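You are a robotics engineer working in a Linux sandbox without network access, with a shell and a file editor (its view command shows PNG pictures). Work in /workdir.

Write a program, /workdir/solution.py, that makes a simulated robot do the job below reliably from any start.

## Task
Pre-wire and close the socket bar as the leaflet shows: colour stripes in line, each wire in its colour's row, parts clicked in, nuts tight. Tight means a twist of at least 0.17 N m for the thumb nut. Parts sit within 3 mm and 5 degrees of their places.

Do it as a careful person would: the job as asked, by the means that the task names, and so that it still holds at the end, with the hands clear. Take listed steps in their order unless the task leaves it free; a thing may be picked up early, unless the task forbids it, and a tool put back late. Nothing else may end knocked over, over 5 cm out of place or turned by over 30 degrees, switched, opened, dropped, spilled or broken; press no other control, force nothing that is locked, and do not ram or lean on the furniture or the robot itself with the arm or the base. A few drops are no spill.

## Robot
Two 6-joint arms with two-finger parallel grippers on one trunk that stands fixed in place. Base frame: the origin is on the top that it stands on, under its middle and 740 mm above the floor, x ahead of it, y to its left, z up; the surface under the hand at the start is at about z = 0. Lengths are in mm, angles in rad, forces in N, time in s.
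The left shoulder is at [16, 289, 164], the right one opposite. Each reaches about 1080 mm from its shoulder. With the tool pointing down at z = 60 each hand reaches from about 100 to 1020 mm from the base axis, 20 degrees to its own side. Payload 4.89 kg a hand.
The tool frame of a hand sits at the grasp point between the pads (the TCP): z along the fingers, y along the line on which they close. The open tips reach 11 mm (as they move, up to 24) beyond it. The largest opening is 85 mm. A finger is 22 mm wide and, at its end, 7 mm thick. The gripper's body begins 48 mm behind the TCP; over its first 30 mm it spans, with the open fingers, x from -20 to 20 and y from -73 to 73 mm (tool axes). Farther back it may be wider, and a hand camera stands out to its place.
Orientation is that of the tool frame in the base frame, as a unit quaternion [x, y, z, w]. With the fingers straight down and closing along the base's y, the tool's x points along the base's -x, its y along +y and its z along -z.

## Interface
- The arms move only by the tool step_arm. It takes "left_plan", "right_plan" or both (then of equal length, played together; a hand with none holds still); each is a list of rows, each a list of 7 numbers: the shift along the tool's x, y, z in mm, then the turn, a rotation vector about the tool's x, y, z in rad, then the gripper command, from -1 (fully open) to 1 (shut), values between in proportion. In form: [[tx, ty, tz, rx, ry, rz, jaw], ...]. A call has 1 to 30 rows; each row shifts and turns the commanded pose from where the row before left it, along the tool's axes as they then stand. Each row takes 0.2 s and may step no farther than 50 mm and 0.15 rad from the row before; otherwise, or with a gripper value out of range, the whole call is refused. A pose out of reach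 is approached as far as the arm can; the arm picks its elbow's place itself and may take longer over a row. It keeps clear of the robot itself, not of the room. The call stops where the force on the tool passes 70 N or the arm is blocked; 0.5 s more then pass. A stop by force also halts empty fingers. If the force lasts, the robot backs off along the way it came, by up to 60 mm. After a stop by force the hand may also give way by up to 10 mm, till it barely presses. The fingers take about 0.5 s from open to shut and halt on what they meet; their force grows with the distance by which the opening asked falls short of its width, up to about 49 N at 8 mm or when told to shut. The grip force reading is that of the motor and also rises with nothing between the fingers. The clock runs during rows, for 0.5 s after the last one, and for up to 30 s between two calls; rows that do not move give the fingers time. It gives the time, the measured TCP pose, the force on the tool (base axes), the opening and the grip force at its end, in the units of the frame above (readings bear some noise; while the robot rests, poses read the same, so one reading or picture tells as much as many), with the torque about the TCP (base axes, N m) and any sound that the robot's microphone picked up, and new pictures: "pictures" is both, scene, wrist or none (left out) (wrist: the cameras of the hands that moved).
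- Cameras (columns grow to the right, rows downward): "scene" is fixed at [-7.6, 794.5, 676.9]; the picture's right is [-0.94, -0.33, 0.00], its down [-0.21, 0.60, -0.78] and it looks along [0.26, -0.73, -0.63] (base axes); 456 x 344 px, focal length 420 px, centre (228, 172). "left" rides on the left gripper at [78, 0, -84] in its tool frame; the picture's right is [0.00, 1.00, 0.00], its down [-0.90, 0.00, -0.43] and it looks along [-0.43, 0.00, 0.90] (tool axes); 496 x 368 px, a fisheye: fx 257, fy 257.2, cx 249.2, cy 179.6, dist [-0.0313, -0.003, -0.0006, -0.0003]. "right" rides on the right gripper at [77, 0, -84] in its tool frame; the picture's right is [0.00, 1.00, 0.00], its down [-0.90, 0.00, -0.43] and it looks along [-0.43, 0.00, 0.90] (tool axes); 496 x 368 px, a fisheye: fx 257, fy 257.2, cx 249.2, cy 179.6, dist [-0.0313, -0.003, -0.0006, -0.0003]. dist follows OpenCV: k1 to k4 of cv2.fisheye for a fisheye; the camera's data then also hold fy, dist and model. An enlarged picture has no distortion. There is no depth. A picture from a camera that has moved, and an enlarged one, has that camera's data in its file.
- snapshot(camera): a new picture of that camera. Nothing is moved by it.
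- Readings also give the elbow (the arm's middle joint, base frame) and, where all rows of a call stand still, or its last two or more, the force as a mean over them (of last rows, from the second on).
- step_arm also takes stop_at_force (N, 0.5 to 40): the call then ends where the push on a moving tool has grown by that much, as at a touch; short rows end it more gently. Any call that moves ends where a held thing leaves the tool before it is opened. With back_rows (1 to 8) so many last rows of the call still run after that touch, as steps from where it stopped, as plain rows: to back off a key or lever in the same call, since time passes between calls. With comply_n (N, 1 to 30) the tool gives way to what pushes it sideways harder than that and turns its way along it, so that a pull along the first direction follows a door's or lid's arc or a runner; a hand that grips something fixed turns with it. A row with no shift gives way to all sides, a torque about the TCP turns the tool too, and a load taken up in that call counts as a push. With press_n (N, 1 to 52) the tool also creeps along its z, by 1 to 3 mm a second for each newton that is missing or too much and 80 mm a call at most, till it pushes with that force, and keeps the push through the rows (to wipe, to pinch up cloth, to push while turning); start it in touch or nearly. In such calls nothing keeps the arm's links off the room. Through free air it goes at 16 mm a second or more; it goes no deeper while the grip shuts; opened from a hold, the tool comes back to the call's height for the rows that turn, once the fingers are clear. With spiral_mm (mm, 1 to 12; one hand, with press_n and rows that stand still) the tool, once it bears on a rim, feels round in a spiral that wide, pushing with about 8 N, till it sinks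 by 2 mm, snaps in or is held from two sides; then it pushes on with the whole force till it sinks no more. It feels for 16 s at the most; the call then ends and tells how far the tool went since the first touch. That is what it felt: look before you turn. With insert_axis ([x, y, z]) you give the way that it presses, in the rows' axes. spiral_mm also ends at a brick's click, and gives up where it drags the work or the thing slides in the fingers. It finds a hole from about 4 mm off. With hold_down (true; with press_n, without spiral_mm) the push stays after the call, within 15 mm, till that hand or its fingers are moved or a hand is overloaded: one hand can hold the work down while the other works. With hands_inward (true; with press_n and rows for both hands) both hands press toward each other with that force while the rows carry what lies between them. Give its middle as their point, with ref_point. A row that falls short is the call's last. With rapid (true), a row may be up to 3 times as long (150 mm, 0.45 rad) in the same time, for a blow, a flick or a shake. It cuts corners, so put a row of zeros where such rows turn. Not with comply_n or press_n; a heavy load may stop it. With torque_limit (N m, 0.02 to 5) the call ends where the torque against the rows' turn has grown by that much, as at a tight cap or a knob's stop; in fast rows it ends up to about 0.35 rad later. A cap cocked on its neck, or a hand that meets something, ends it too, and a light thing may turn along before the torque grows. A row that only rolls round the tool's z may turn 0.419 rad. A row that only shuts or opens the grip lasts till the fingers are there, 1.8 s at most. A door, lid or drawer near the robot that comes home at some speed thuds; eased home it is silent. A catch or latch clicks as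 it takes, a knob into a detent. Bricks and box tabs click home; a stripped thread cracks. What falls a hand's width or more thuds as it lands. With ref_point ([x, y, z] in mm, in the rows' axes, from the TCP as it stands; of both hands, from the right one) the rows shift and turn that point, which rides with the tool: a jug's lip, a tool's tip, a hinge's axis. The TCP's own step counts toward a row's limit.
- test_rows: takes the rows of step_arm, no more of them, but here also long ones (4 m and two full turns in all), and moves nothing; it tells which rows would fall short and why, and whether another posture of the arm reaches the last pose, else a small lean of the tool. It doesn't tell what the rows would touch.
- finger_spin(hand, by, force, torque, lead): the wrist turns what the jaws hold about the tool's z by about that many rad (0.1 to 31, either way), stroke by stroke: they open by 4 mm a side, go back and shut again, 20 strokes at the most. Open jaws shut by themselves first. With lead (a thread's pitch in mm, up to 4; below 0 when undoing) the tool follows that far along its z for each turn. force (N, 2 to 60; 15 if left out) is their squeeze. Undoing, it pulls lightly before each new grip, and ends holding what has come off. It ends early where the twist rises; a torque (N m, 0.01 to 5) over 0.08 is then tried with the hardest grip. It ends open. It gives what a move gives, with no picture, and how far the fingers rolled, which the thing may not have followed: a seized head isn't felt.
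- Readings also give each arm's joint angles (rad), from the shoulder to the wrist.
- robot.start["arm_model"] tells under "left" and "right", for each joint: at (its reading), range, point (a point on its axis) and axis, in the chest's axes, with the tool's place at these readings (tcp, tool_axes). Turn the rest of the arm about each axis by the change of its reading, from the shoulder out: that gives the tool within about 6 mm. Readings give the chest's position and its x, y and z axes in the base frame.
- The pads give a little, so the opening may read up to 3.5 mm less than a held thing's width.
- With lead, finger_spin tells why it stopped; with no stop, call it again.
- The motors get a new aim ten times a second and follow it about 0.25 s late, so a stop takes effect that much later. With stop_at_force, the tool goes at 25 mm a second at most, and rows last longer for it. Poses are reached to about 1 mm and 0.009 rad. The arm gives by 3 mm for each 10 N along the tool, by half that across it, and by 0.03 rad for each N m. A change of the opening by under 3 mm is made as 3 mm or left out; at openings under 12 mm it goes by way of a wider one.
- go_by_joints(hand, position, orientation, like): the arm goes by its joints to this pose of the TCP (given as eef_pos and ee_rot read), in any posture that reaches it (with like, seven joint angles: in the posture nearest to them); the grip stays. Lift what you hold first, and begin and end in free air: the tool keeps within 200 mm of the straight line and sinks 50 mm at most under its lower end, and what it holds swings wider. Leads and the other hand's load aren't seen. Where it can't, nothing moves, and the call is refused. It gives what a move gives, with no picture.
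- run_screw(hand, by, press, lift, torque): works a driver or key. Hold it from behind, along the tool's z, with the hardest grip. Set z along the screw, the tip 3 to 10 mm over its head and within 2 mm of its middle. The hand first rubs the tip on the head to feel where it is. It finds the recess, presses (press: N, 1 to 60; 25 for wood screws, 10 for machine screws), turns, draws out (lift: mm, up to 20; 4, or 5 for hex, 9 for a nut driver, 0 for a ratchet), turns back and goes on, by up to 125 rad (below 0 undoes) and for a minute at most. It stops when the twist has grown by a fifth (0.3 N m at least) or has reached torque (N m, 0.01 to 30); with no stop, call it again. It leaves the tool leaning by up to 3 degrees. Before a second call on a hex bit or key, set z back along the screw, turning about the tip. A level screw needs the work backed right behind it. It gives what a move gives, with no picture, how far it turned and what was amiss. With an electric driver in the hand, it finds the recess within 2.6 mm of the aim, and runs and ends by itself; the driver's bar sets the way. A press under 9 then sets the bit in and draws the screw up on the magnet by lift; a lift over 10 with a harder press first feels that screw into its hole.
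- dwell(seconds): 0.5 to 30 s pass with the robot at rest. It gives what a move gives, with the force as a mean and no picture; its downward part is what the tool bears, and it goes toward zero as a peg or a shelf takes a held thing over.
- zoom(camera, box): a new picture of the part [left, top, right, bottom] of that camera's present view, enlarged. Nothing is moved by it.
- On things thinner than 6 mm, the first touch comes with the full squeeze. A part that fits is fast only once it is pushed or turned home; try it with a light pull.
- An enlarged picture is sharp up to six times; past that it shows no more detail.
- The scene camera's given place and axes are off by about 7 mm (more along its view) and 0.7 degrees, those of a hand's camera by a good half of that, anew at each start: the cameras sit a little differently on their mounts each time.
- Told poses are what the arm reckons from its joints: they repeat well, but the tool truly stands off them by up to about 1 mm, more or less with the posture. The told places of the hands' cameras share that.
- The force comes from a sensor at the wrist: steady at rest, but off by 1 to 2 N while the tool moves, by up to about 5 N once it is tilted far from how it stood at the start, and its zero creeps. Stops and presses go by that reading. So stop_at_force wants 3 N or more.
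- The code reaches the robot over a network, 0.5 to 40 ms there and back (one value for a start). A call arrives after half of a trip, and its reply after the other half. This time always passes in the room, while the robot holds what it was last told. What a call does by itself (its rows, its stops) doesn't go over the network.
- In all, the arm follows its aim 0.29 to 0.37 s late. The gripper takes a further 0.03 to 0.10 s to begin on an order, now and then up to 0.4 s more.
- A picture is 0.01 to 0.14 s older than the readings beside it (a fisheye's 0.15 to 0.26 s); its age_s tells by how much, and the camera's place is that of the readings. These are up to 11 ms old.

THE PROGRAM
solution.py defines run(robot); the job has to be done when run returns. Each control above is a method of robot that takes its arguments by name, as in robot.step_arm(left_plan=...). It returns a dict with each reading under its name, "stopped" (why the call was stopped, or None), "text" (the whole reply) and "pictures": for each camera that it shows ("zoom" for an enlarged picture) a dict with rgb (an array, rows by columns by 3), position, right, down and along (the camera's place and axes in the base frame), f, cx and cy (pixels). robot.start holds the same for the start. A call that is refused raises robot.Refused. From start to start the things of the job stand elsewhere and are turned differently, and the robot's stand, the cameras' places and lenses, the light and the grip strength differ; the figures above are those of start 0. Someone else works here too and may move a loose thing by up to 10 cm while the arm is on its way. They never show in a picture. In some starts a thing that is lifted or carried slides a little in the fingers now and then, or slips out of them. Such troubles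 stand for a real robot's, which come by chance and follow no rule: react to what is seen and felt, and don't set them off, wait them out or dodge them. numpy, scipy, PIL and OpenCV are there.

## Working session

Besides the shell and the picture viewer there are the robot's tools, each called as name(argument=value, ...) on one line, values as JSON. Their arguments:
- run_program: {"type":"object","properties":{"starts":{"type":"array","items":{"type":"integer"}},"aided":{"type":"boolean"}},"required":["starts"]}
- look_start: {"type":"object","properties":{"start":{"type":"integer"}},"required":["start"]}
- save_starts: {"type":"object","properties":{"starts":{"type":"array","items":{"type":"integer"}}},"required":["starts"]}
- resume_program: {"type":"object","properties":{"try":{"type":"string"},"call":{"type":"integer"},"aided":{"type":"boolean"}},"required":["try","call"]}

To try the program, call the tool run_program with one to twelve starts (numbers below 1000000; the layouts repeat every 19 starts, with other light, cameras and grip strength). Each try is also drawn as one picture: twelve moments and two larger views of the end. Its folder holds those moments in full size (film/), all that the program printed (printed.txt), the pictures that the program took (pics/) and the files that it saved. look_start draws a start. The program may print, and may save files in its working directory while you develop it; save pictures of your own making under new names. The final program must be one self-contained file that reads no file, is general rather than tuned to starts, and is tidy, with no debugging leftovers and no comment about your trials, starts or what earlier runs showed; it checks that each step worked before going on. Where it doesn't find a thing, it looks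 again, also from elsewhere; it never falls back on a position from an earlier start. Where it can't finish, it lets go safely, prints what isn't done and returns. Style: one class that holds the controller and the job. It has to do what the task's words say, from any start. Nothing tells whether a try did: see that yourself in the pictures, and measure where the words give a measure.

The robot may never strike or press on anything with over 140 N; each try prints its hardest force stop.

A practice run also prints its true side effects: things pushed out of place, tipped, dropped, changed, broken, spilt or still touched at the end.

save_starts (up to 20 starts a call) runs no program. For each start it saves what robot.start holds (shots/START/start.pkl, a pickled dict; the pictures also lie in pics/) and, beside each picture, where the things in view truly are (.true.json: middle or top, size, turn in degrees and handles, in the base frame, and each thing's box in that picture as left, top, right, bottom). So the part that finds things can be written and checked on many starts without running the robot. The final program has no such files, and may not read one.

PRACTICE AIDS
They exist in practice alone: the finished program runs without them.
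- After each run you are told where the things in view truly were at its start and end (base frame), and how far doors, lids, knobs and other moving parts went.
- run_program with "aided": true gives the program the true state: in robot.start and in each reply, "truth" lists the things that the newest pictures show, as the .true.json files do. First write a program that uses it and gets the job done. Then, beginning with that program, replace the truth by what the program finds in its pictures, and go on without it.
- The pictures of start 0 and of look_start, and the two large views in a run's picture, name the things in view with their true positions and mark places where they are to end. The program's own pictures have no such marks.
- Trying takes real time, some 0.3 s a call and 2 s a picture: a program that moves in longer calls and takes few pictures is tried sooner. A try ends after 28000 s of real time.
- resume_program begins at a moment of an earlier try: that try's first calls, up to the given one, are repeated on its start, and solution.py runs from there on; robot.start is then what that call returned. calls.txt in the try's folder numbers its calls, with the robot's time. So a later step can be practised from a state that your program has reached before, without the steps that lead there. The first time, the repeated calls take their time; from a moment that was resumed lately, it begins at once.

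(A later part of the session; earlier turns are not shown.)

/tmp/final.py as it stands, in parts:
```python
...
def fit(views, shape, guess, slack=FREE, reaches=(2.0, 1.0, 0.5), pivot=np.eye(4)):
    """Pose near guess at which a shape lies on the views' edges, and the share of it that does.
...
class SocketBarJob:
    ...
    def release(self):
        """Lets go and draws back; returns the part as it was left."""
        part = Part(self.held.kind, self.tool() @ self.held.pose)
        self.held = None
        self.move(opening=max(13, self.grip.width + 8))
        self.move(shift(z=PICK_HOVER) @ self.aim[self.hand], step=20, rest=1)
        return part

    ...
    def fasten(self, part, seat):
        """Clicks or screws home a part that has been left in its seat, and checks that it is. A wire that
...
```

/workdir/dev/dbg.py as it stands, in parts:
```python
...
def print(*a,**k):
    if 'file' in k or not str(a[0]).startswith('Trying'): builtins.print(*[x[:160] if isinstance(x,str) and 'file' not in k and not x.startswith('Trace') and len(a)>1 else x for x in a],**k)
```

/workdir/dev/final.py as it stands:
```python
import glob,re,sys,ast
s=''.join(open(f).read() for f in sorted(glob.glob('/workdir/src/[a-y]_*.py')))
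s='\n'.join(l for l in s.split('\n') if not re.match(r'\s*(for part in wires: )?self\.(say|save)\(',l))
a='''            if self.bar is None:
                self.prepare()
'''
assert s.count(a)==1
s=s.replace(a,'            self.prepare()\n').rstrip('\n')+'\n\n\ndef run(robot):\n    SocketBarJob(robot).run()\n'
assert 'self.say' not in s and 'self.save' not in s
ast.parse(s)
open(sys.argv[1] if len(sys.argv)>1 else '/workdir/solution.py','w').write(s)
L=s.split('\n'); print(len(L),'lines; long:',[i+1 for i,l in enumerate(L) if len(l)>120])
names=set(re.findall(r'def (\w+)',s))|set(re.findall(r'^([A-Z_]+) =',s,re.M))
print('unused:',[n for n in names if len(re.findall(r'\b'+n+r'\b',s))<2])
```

```bash
cd /workdir && sed -n 1380,1840p solution.py
```

```text
        self.loose.append(part)
        if examined is None:
            self.miss(part)
        part.pose, part.views = examined.pose, examined.views

    def locate(self, part):
        """Makes sure from close above that a part is still there, and refines its pose."""
        kind = part.kind
        view = self.close_up(kind, part.pose, 3)
        guesses = leaning(part.pose, 0.04) if part.racked else [part.pose]
        found = best_fit(lambda guess: refine([view, *part.views], kind, guess, 2.0), guesses)[0]
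        share = fit([view], kind.shape, found, (0.3, 0.3, 0.3, 0, 0, 0), (0.6,))[1]
        hull = transform(part.pose, kind.hull)
        misfit = misfit_of([view], kind)(hull[None, in_sight(view, hull)])[0, 0] if in_sight(view, hull).any() else 0
        if share > 0.5:
            part.pose = found
        elif misfit > 0.5 or share < 0.15 and tilt_of(part.pose) < 0.2:
            self.miss(part)

    def seat_view(self, kind, seat):
        """A view of what lies around a part's seat, past the held part."""
        view = self.zoom(transform(self.bar, (*seat[:2, 3], 50 if kind in (BUSH, NUT) else 10)), kind.surround)
        view["solids"].append((view["tool"] @ self.held.pose, self.held.kind.extent[None] + box(1, 1, 1)))
        return view

    def sight_bar(self, kind, seat, views):
        """Measures the bar anew around a part's seat. A nut has to meet its stud, the bush the tails."""
        shown = [part for part in self.fitted if part.kind is COVER]
        outlines = [] if shown else [STUDS.outline, PATCHES.outline]
        shown = shown or [part for part in self.fitted if part.kind in MODULES]
        outline = np.vstack(outlines + [moved(part.kind.shape.outline, part.pose) for part in shown])
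        spot = shift(*seat[:2, 3], shown[0].pose[2, 3] if shown else 0)
        body = np.array([part.kind.extent + part.pose[:3, 3] - (0, 0, 1.5 * (part in shown))
                         for part in self.fitted] + [FRAME - (0, 0, 1)])
        shape = Shape(outline[norm(outline[:, :2] - spot[:2, 3], axis=1) < kind.surround], body)
        slack = (3, 3, 0.1 + 0.7 * (len(views) > 1), 0, 0, 0.003)
        bar, share = best_fit(lambda guess: fit(views, shape, guess, slack, (2.5, 1.2, 0.6), spot),
                              beside(self.bar, 3.5))
        if share > 0.5:
            self.bar = bar
        if kind in (NUT, BUSH):
            guide = STUDS if kind is NUT else TAIL_ENDS
            bar, share = fit(views, guide, self.bar, (1, 1, 0, 0, 0, 0), (1.5, 1.0, 0.5))
            self.bar = bar

    def sight_held(self):
        """Measures how the held part sits between the fingers. It may have slid, which a plain tail doesn't
        show, and a link that is held by its two legs may have twisted."""
        kind, guess = self.held.kind, self.tool() @ self.held.pose
        view = self.close_up(kind, guess, 4)
        pads = pointing_down(transform(view["tool"], (0, 0, 18)), heading_of(view["tool"]))
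        twists = (0.15, -0.15, 0.3, -0.3, 0.45, -0.45) if kind.is_wire and self.width() > 2 * HOLE_X else ()
        slides = () if kind in TAILS.values() else (3, 6, 9, 12, -3, -6)
        guesses = [guess @ upright((0, 0, 0), twist) for twist in (0, *twists)]
        guesses += [shift(z=-slide) @ guess for slide in slides]
        slack = (0.4 if kind.is_wire else 1.0, 0.5, 2.5 if slides else 0.3, 0.005,
                 0.15 if self.grip.shallow else 0.01 if slides else 0.015, 0.03 if twists else 0.01)
        found, share = best_fit(lambda each: fit([view], kind.shape, each, slack, (1.8, 1.0, 0.6), inv(each) @ pads),
                                guesses, 0.9 if twists else 0.82)
        if share > 0.55:
            self.held.pose = inv(view["tool"]) @ found

    # ------------------------------------------------------------ planning

    def free_spot(self, part):
        """The point of the mat, in the bar's frame, with the most room for a part; a wire stays near the rack."""
        solids, xs = self.solids(part)[2:], range(-320, -170 if part.kind.is_wire else 340, 20)

        def merit(spot):
            point = transform(self.bar, spot)
            return room_at(point, solids) - 0.05 * abs(point[1])

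        return max(product(xs, range(-140, 40, 20), [MAT_TOP]), key=merit)

    def grip_costs(self, kind, place, obstacles, seated=False, roll=0.0):
        """How awkward each pair of hand and grip is that can hold a part at a pose. A wire need only
        be held half way into the rack."""
        costs, rise = {}, 6 if Part(kind, place).racked else 1.5
        for grip in kind.grips:
            tool = place @ grip.rolled(roll)
            lean = np.pi - tilt_of(tool)
            if lean > 1.1 or (seated and not grip.firm):
                continue
            room = gripper_boxes(grip.width + FINGER_ROOM, grip.width)
            gap = obstacles.gap(shift(z=rise * grip.shallow) @ tool, room)
            for hand in HANDS if gap > 0.3 else ():
                spare = min(self.spare_reach(hand, shift(z=z) @ tool) for z in (0, PICK_HOVER))
                if spare > -15:
                    costs[hand, grip] = (grip.cost / 2 + (20 if seated else 4) * lean + 0.5 * max(0, 4 - gap) +
                                         0.1 * max(0, 8 - gap) + 0.1 * max(0, 15 - spare) + 3 * (spare < 0) +
                                         0.1 * self.twist(hand, tool) + 0.7 * (hand != self.hand))
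        return costs

    def moves(self, part, seat):
        """The ways to move a part on, cheapest first: cost, hand, grip, its roll, goal in the bar's frame,
        and whether that is the seat. Where no grip suits both ends well, the part goes by way of the mat
        or the rack."""
        kind, obstacles = part.kind, Obstacles(self.solids(part))
        here = [(key, roll, cost + 10 * abs(roll) + 3 * part.tried.count(key[1]))
                for roll in (ROLLS if kind in MODULES else (0,))
                for key, cost in self.grip_costs(kind, part.pose, obstacles, roll=roll).items()]

        def ranked(goals):
            options = []
            for key, roll, cost in here:
                ends = [(cost + costs[key], *key, roll, goal, last) for goal, last, costs in goals
                        if key in costs and not (roll and last)]
                options += sorted(ends, key=lambda option: option[0])[:2]
            return sorted(options, key=lambda option: option[0])

        goals = seats = [(goal, True, self.grip_costs(kind, self.bar @ goal, obstacles, True))
                         for goal in kind.equal_poses(seat)]
        yield from (option for option in ranked(seats)[:12] if option[0] < 10)
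        spot = self.free_spot(part)
        places = [kind.resting(spot, yaw, rest) for rest in kind.rests for yaw in ALONG + ACROSS]
        for slot in [slot for slot in self.slots if slot.kind.turns == kind.turns and kind.is_wire][-3:]:
            places += kind.equal_poses(slot.pose)
        stages = [(place, self.grip_costs(kind, self.bar @ place, obstacles)) for place in places]
        for _ in range(3):
            onward = [min((costs[key] + cost for _, _, after in goals for key, cost in after.items() if key in costs),
                          default=np.inf) for _, costs in stages]
            goals = seats + [(place, False, {key: cost + rest + 3 for key, cost in costs.items()})
                             for (place, costs), rest in zip(stages, onward) if rest < np.inf]
        yield from sorted(ranked(goals)[:200], key=lambda option: option[0] + 3 * (option[1] != self.hand))

    def plan(self, part, seat):
        """Grip, roll, goal and finality of the best move that an arm can make, with that arm brought out."""
        reached = {}
        for cost, hand, grip, roll, goal, last in self.moves(part, seat):
            tool = part.pose @ grip.rolled(roll)
            if (hand, grip, roll) not in reached:
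                self.take_over(hand)
                self.opening[hand] = grip.width + FINGER_ROOM
                reached[hand, grip, roll] = self.within_reach(tool, hover=PICK_HOVER)
            if reached[hand, grip, roll]:
                self.take_over(hand)
                if self.within_reach(tool, self.bar @ goal @ grip.tool, hover=PICK_HOVER):
                    return grip, roll, goal, last
        return None
    # ------------------------------------------------------------ handling

    def pick(self, part, grip, roll):
        kind = part.kind
        self.travel(shift(z=PICK_HOVER) @ part.pose @ grip.rolled(roll), opening=grip.width + FINGER_ROOM)
        self.locate(part)
        part.views, part.tried = (), (*part.tried, grip)
        tool = part.pose @ grip.rolled(roll)
        self.move(shift(z=30) @ tool, rest=1)
        if self.move(shift(z=3 * grip.shallow) @ tool, step=5, rest=1, stop_at_force=10):
            raise Retry(f"a finger met something beside the {kind.name}")
        if grip.shallow:
            self.move(shift(z=-4.5) @ tool, step=0.6, stop_at_force=4)
        slip = inv(self.tool()) @ tool
        self.move(opening=0)
        if not -2.5 < self.width() - grip.width < 2.5 + 15 * abs(roll):
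            raise Retry(f"the {kind.name} is not between the fingers")
        self.loose.remove(part)
        in_hand = pose(slip[:3, 3] * (1, 0, 1), rotvec_of(slip) * (0, 1, 0)) @ inv(grip.tool)
        self.held, self.grip = Part(kind, in_hand), grip

    def lift(self, part):
        """Lifts a part that has been gripped; a wire is first drawn out of its holes."""
        if part.racked:
            foot = transform(part.pose, (0, 0, CORE_LENGTH / 2)) - (0, 0, CORE_LENGTH / 2)
            self.slots.append(Part(part.kind, inv(self.bar) @ upright(foot, yaw_of(part.pose))))
        start = self.aim[self.hand]
        free = shift(*(15 * part.pose[:3, 2] if part.racked else (0, 0, 15))) @ start
        self.move(*interpolate(start, [free], 8, 0.1)[1:], shift(z=PICK_HOVER - 15) @ free, step=21)

    def release(self, room=8):
        """Lets go and draws back; returns the part as it was left."""
        part = Part(self.held.kind, self.tool() @ self.held.pose)
        self.held = None
        self.move(opening=np.clip(self.grip.width + room, 13, 85))
        self.move(shift(z=PICK_HOVER) @ self.aim[self.hand], step=20, rest=1)
        return part

    def feel_for_hole(self, force):
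        self.move(rest=1, press_n=force, spiral_mm=3, insert_axis=(-self.aim[self.hand][2, :3]).tolist())

    def set_down(self, place):
        """Puts the held part on the mat or into the rack."""
        part = Part(self.held.kind, self.bar @ place)
        self.travel(shift(z=35) @ part.pose @ inv(self.held.pose))
        self.sight_held()
        goal = part.pose @ inv(self.held.pose)
        self.move(shift(z=30) @ goal, shift(z=14) @ goal, step=10, rest=1, stop_at_force=10)
        self.move(shift(z=-10) @ goal, step=1, stop_at_force=4)
        if part.racked and (self.tool() - goal)[2, 3] > 7:
            self.feel_for_hole(5)
            if (self.tool() - goal)[2, 3] > 7:
                raise Retry(f"the {part.kind.name} does not go into the rack")
        self.move(self.tool())
        left = self.release()
        self.loose.append(part if part.racked else left)

    def lay_aside(self):
        """Lowers whatever is held, however it sits in the fingers, onto the mat."""
        spot = transform(self.bar @ shift(z=15), self.free_spot(self.held))
        tools = [upright(spot, turn) @ pose(rotvec=rotvec_of(self.tool())) for turn in ALONG + ACROSS]
        tools.sort(key=lambda tool: -min(30, self.spare_reach(self.hand, tool)))
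        tool = next((tool for tool in tools if self.within_reach(tool, hover=85)), tools[0])
        self.travel(shift(z=85) @ tool, exactly=False)
        self.move(shift(z=(tool - self.tool())[2, 3]) @ self.tool(), step=3, stop_at_force=4)
        self.move(self.tool())
        self.lost = self.release(room=50).middle

    def line_up(self, seat):
        """Sights the bar past the held part, brings that over its seat and sights it too."""
        kind, views = self.held.kind, []
        above = shift(z=kind.hover) @ self.bar @ seat @ inv(self.held.pose)
        aside = 40 + 0.75 * self.grip.width if kind is BUSH else 50
        asides = [(0, 0)] if kind.is_wire and not self.grip.shallow else [(-40, aside), (-40, -aside)]
        asides = [(0, 80), (0, -80)] if kind is COVER else asides
        axes, obstacles = upright((0, 0, 0), heading_of(above)), Obstacles(self.solids())
        stations = [shift(*transform(axes, (x, y, 0))) @ above for x, y in asides]
        for tool in sorted(stations, key=lambda tool: distance(tool, self.tool())):
            while len(stations) > 1 and tool[2, 3] < 250 and self.clearance(obstacles, tool) < 14:
                tool = shift(z=10) @ tool
            self.travel(tool, exactly=False)
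            views.append(self.seat_view(kind, seat))
        self.sight_bar(kind, seat, views)
        if distance(self.tool(), above) > 5:
            self.travel(shift(z=kind.hover) @ self.bar @ seat @ inv(self.held.pose))
        self.sight_held()

    def push(self, goal, force):
        """Pushes down past goal with about a force. The arm gives outward as well."""
        bearing = self.bearing(self.hand, goal[:3, 3])
        give = np.array([OUTWARD_GIVE * np.cos(bearing), OUTWARD_GIVE * np.sin(bearing), 1 / STIFFNESS])
        self.move(shift(*-force * give) @ goal, step=2)

    def push_held(self, seat):
        """Pushes the held part on if it has entered its seat; tells whether it may be let go, which a wire
        may only once it has clicked."""
        kind, aim, goal = self.held.kind, self.aim[self.hand], self.bar @ seat @ inv(self.held.pose)
        *aside, height = (self.tool() - goal)[:3, 3]
        if not (self.clicked or -8 < height < kind.home and norm(aside) < 5):
            return False
        for force in kind.pushes:
            if not self.clicked:
                self.push(shift(z=(goal - aim)[2, 3] + min(0, height + 1.5)) @ aim, force)
        self.move(self.tool())
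        return self.clicked or not kind.is_wire

    def straighten(self, seat):
        """Rights the held wire, which leans in its seat, bit by bit till it clicks."""
        goal = upright((self.bar @ seat)[:3, 3], yaw_of(self.tool() @ self.held.pose)) @ inv(self.held.pose)
        for tool in interpolate(self.aim[self.hand], [goal], 1.2, 0.02)[1:]:
            if not self.clicked:
                self.move(tool)
        self.push_held(seat)

    def insert(self, seat):
        """Feeds the held part into its seat, unless it is a wire that sits askew in the fingers. A tail
        clicks only when upright, so it is righted after feeling for its hole."""
        kind = self.held.kind
        for _ in range(4):
            self.line_up(seat)
            goal = self.bar @ seat @ inv(self.held.pose)
            if kind.is_wire and self.slots and angle_between(self.held.pose, inv(self.grip.tool)) > 0.12:
                return False
            self.move(shift(z=kind.hover) @ goal, shift(z=kind.entry) @ goal, step=12, rest=1)
            for height in (*range(kind.entry - 14, 14, -14), -1):
                if self.move(shift(z=height) @ goal, step=1.5 + kind.entry / 30, rest=height > 0, stop_at_force=11):
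                    break
            if not (self.clicked or kind.is_wire) and (self.tool() - goal)[2, 3] > kind.home:
                self.sight_held()
            if self.push_held(seat):
                return True
            self.feel_for_hole(20 if kind.is_wire or kind in MODULES else 9)
            if kind in TAILS.values() and not self.clicked:
                self.move(shift(z=(self.tool() - goal)[2, 3]) @ goal, step=1)
            if self.push_held(seat):
                return True
            self.move(shift(z=kind.hover) @ goal, step=15, rest=1)
        raise Retry(f"the {kind.name} does not go in")

    def press_home(self, kind, seat):
        """Presses a part that stands in its seat home with the finger tips.

        The tips curl inward under load, so they take the bush at two corners, well away from the tails.
        """
        opening, yaws = 0, ACROSS if kind.is_wire else ALONG
        if kind is BUSH:
            opening, yaws = 40, [yaw + skew for yaw in ALONG for skew in (0.58, -0.58)]
        top = transform(self.bar @ seat, (0, 0, kind.extent[1, 2] + tip_reach(opening)))
        tools = [pointing_down(top, yaw_of(self.bar) + yaw) for yaw in yaws]
        tool = min(tools, key=lambda tool: self.twist(self.hand, tool))
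        self.travel(shift(z=45) @ tool, opening=opening)
        self.move(shift(z=12) @ tool, step=8, rest=1)
        goal, latched = shift(z=-12) @ self.aim[self.hand], self.latched
        for force in (20, 30) if kind.is_wire else (25, 38, 50, 62):
            if self.latched <= latched:
                self.push(goal, force)
        self.move(self.tool())
        self.move(opening=opening + 13)
        self.move(shift(z=PICK_HOVER) @ tool, step=15, rest=1)

    def tighten(self, seat, height):
        """Spins down the nut whose top stands so high over its seat; tells whether it got tight."""
        nut = shift(z=height) @ self.bar @ seat
        tool = pointing_down(transform(nut, (0, 0, tip_reach(25) - 8.5)), self.bearing(self.hand, nut[:3, 3]))
        self.travel(shift(z=30) @ tool, opening=36)
        self.move(tool, step=8, rest=1)
        for _ in range(6):
            self.take_in(self.robot.finger_spin(hand=self.hand, by=31, force=15, torque=NUT_TORQUE, lead=1.0))
            self.aim[self.hand] = self.tool()
            tight = "torque" in str(self.state["stopped"])
            if tight or self.width() < 10:
                break
        self.move(shift(z=PICK_HOVER) @ self.tool(), step=15, rest=1)
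        return tight

    def sits_home(self, kind, seat):
        """Whether a look shows a part right in its seat."""
        place = self.bar @ seat
        found, share = fit([self.close_up(kind, place)], kind.shape, place, (3, 3, 1.5, 0, 0, 0.01), (2.5, 1.2, 0.6))
        return share > 0.45 and distance(found, place) < 4.5

    def fasten(self, part, seat):
        """Clicks or screws home a part that has been left in its seat, and checks that it is. A wire that
        hasn't clicked is left to be mended."""
        kind = part.kind
        if kind is NUT:
            done = self.tighten(seat, (part.pose - self.bar @ seat)[2, 3]) and self.sits_home(kind, seat)
        elif kind is COVER:
            done = self.sits_home(kind, seat)
        else:
            if kind is BUSH or not (self.clicked or kind in TAILS.values()):
                self.press_home(kind, seat)
            done = self.clicked or kind.is_wire or self.unlatched() < 0
        if not done:
            self.loose.append(part)
            raise Retry(f"the {kind.name} is not home")

    # ------------------------------------------------------------ the job

    def stands_in(self, part, seat):
        """Whether a loose part only wants fastening."""
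        kind, off = part.kind, inv(self.bar @ seat) @ part.pose
        turn = wrap(yaw_of(off) * kind.turns) / kind.turns * (kind.turns < 8)
        return norm(off[:2, 3]) < 2.5 and off[2, 3] < kind.home and tilt_of(off) < 0.2 and abs(turn) < 0.08

    def advance(self, kind, seat):
        """Takes a part of a kind one move nearer to its seat; tells whether it is fitted."""
        part = self.choose(kind)
        move = self.plan(part, seat)
        if not part.views or part.views[0]["hand"] != self.hand:
            self.inspect(part, move and heading_of(part.pose @ move[0].tool))
            move = self.plan(part, seat)
        self.clicked, entered = False, self.stands_in(part, seat)
        if entered and not (kind.is_wire and move):
            self.loose.remove(part)
            self.fasten(replace(part, views=()), seat)
            return True
        if move is None:
            self.loose.remove(part)
            self.loose.insert(0, replace(part, views=()))
            raise Retry(f"the {kind.name} can't be gripped where it lies")
        grip, roll, goal, last = move
        if part.views[0]["hand"] != self.hand:
            return False
        self.pick(part, grip, roll)
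        if entered:
            self.straighten(seat)
        else:
            self.lift(part)
            if not (last and self.insert(goal)):
                self.set_down(self.slots[-1].pose if last else goal)
                return False
        part = self.release()
        self.fasten(part, seat)
        return True

    def back_off(self):
        """Frees the hand and lifts it."""
        if not self.held:
            self.move(opening=min(85, max(self.width(), self.opening[self.hand] - FINGER_ROOM) + FINGER_ROOM))
        self.move(shift(z=np.clip(130 - self.tool()[2, 3], 0, 60)) @ self.tool(), step=20)
        if self.held:
            self.lay_aside()

    def install(self, kind, seat):
        troubled = False
        for _ in range(14):
            try:
                if troubled:
                    self.back_off()
                troubled = False
                if self.advance(kind, seat):
                    self.fitted.append(Part(kind, seat))
                    return
            except Retry as reason:
                print(f"Trying again: {reason}.")
                troubled = True
        raise Failed(f"the {kind.name} could not be fitted")

    def unlatched(self):
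        """How many of the fitted parts have yet to click."""
        return sum(part.kind not in (COVER, NUT) for part in self.fitted) - self.latched

    def mend(self, seat):
        """Fits the wires around a seat anew, those first that lean most, till all have clicked."""
        wires = {part: upright(part.pose[:3, 3], 0) for part in self.fitted if part.kind.is_wire and
                 (part.kind in TAILS.values() if self.lids() else distance(part.pose, seat) < 60)}
        views = wires and list(self.views_around(transform(self.bar, np.mean([part.middle for part in wires], 0)), 75))
        for part, place in wires.items():
            part.pose = inv(self.bar) @ find_lean(views, part.kind, self.bar @ place)
        for part in sorted(wires, key=lambda part: -tilt_of(part.pose) * part.kind.extent[1, 2]):
            if self.unlatched() > 0:
                self.fitted.remove(part)
                self.loose.append(Part(part.kind, self.bar @ part.pose, views))
                self.install(part.kind, wires[part])

    def prepare(self):
        self.hand = "left"
        self.swing(0.1)
        self.hand = None
        self.take_over("left")
        self.find_bar()
        self.calibrate()
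        self.take_over("right")
        self.calibrate()
        self.survey()

    def open_steps(self):
        return [(kind, seat) for kind, seat in STEPS if all(distance(part.pose, seat) > 1 for part in self.fitted)]

    def assemble(self):
        for kind, seat in self.open_steps():
            unlatched = max(0, self.unlatched())
            self.install(kind, seat)
            for _ in range(3):
                if self.unlatched() > unlatched:
                    self.mend(seat)
        if self.unlatched() > 0:
            raise Failed("a wire has come loose and does not click in again")

    def run(self):
        troubles = (Failed, Retry, self.robot.Refused)
        try:
            self.prepare()
            self.assemble()
            print("The socket bar is assembled.")
        except troubles as reason:
            print(f"Stopped: {reason}. Not fitted:", ", ".join(kind.name for kind, _ in self.open_steps()))
            with suppress(*troubles):
                self.back_off()
        with suppress(*troubles):
            self.swing(-0.1 * SIDE[self.hand])


def run(robot):
    SocketBarJob(robot).run()
```

```bash
cd /workdir && python3 - <<'EOP'
s=open('dev/final.py').read()
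add='''
def once(a,b):
    global s
    assert s.count(a)==1,(a,s.count(a))
    s=s.replace(a,b)
once("\\n\\n\\n    # ------------------------------------------------------------ finding things","\\n\\n    # ------------------------------------------------------------ finding things")
once("        return None\\n    # ------------------------------------------------------------ handling","        return None\\n\\n    # ------------------------------------------------------------ handling")
once("""            bar, share = fit(views, guide, self.bar, (1, 1, 0, 0, 0, 0), (1.5, 1.0, 0.5))
            self.bar = bar
""","""            self.bar = fit(views, guide, self.bar, (1, 1, 0, 0, 0, 0), (1.5, 1.0, 0.5))[0]
""")
once("for cost, hand, grip, roll, goal, last in self.moves","for _, hand, grip, roll, goal, last in self.moves")
once("""        part = self.release()
        self.fasten(part, seat)
""","""        self.fasten(self.release(), seat)
""")
'''
s=s.replace("assert 'self.say' not in s",add+"assert 'self.say' not in s",1)
open('dev/final.py','w').write(s)
EOP
python3 dev/final.py && (python3 -m pyflakes solution.py 2>&1 | head; python3 -c "import solution; print('imports ok', len(solution.STEPS))"); grep -n -i -E "open\(|pickle|debug|start [0-9]|run [0-9]|trial|TODO" solution.py; cp solution.py /tmp/final_71.py; rm -rf __pycache__; ls runs | sed 's/.*start//' | sort -n | uniq | tr '\n' ' '
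```

```text
1833 lines; long: []
unused: []
python3.13: No module named pyflakes
imports ok 20
0 1 2 3 4 5 6 7 8 9 10 11 12 13 14 15 16 17 18 20 21 24 25 30 31 32 34 35 115 200 201 202 203 204 205 206 207 208 209 210 211 212 213 214 215 216 217 218 219 220 221 222 223 224 225 226 229 232 233 235 238 240 241 242 243 244 245 246 247 248 249 256 257 260 261 262 263 264 265 266 267 268 269 270 271 272 273 274 275 276 277 278 279 280 281 282 283 284 285 286 287 288 289 290 291 292 293 294 295 300 301 302 303 304 305 306 307 308 309 310 1003 1004 1005 1008 1011 1016 1020 1022 1027 1031 1038 1039 1046 1056 1065 1071 1072 1094 1116 1117 
```

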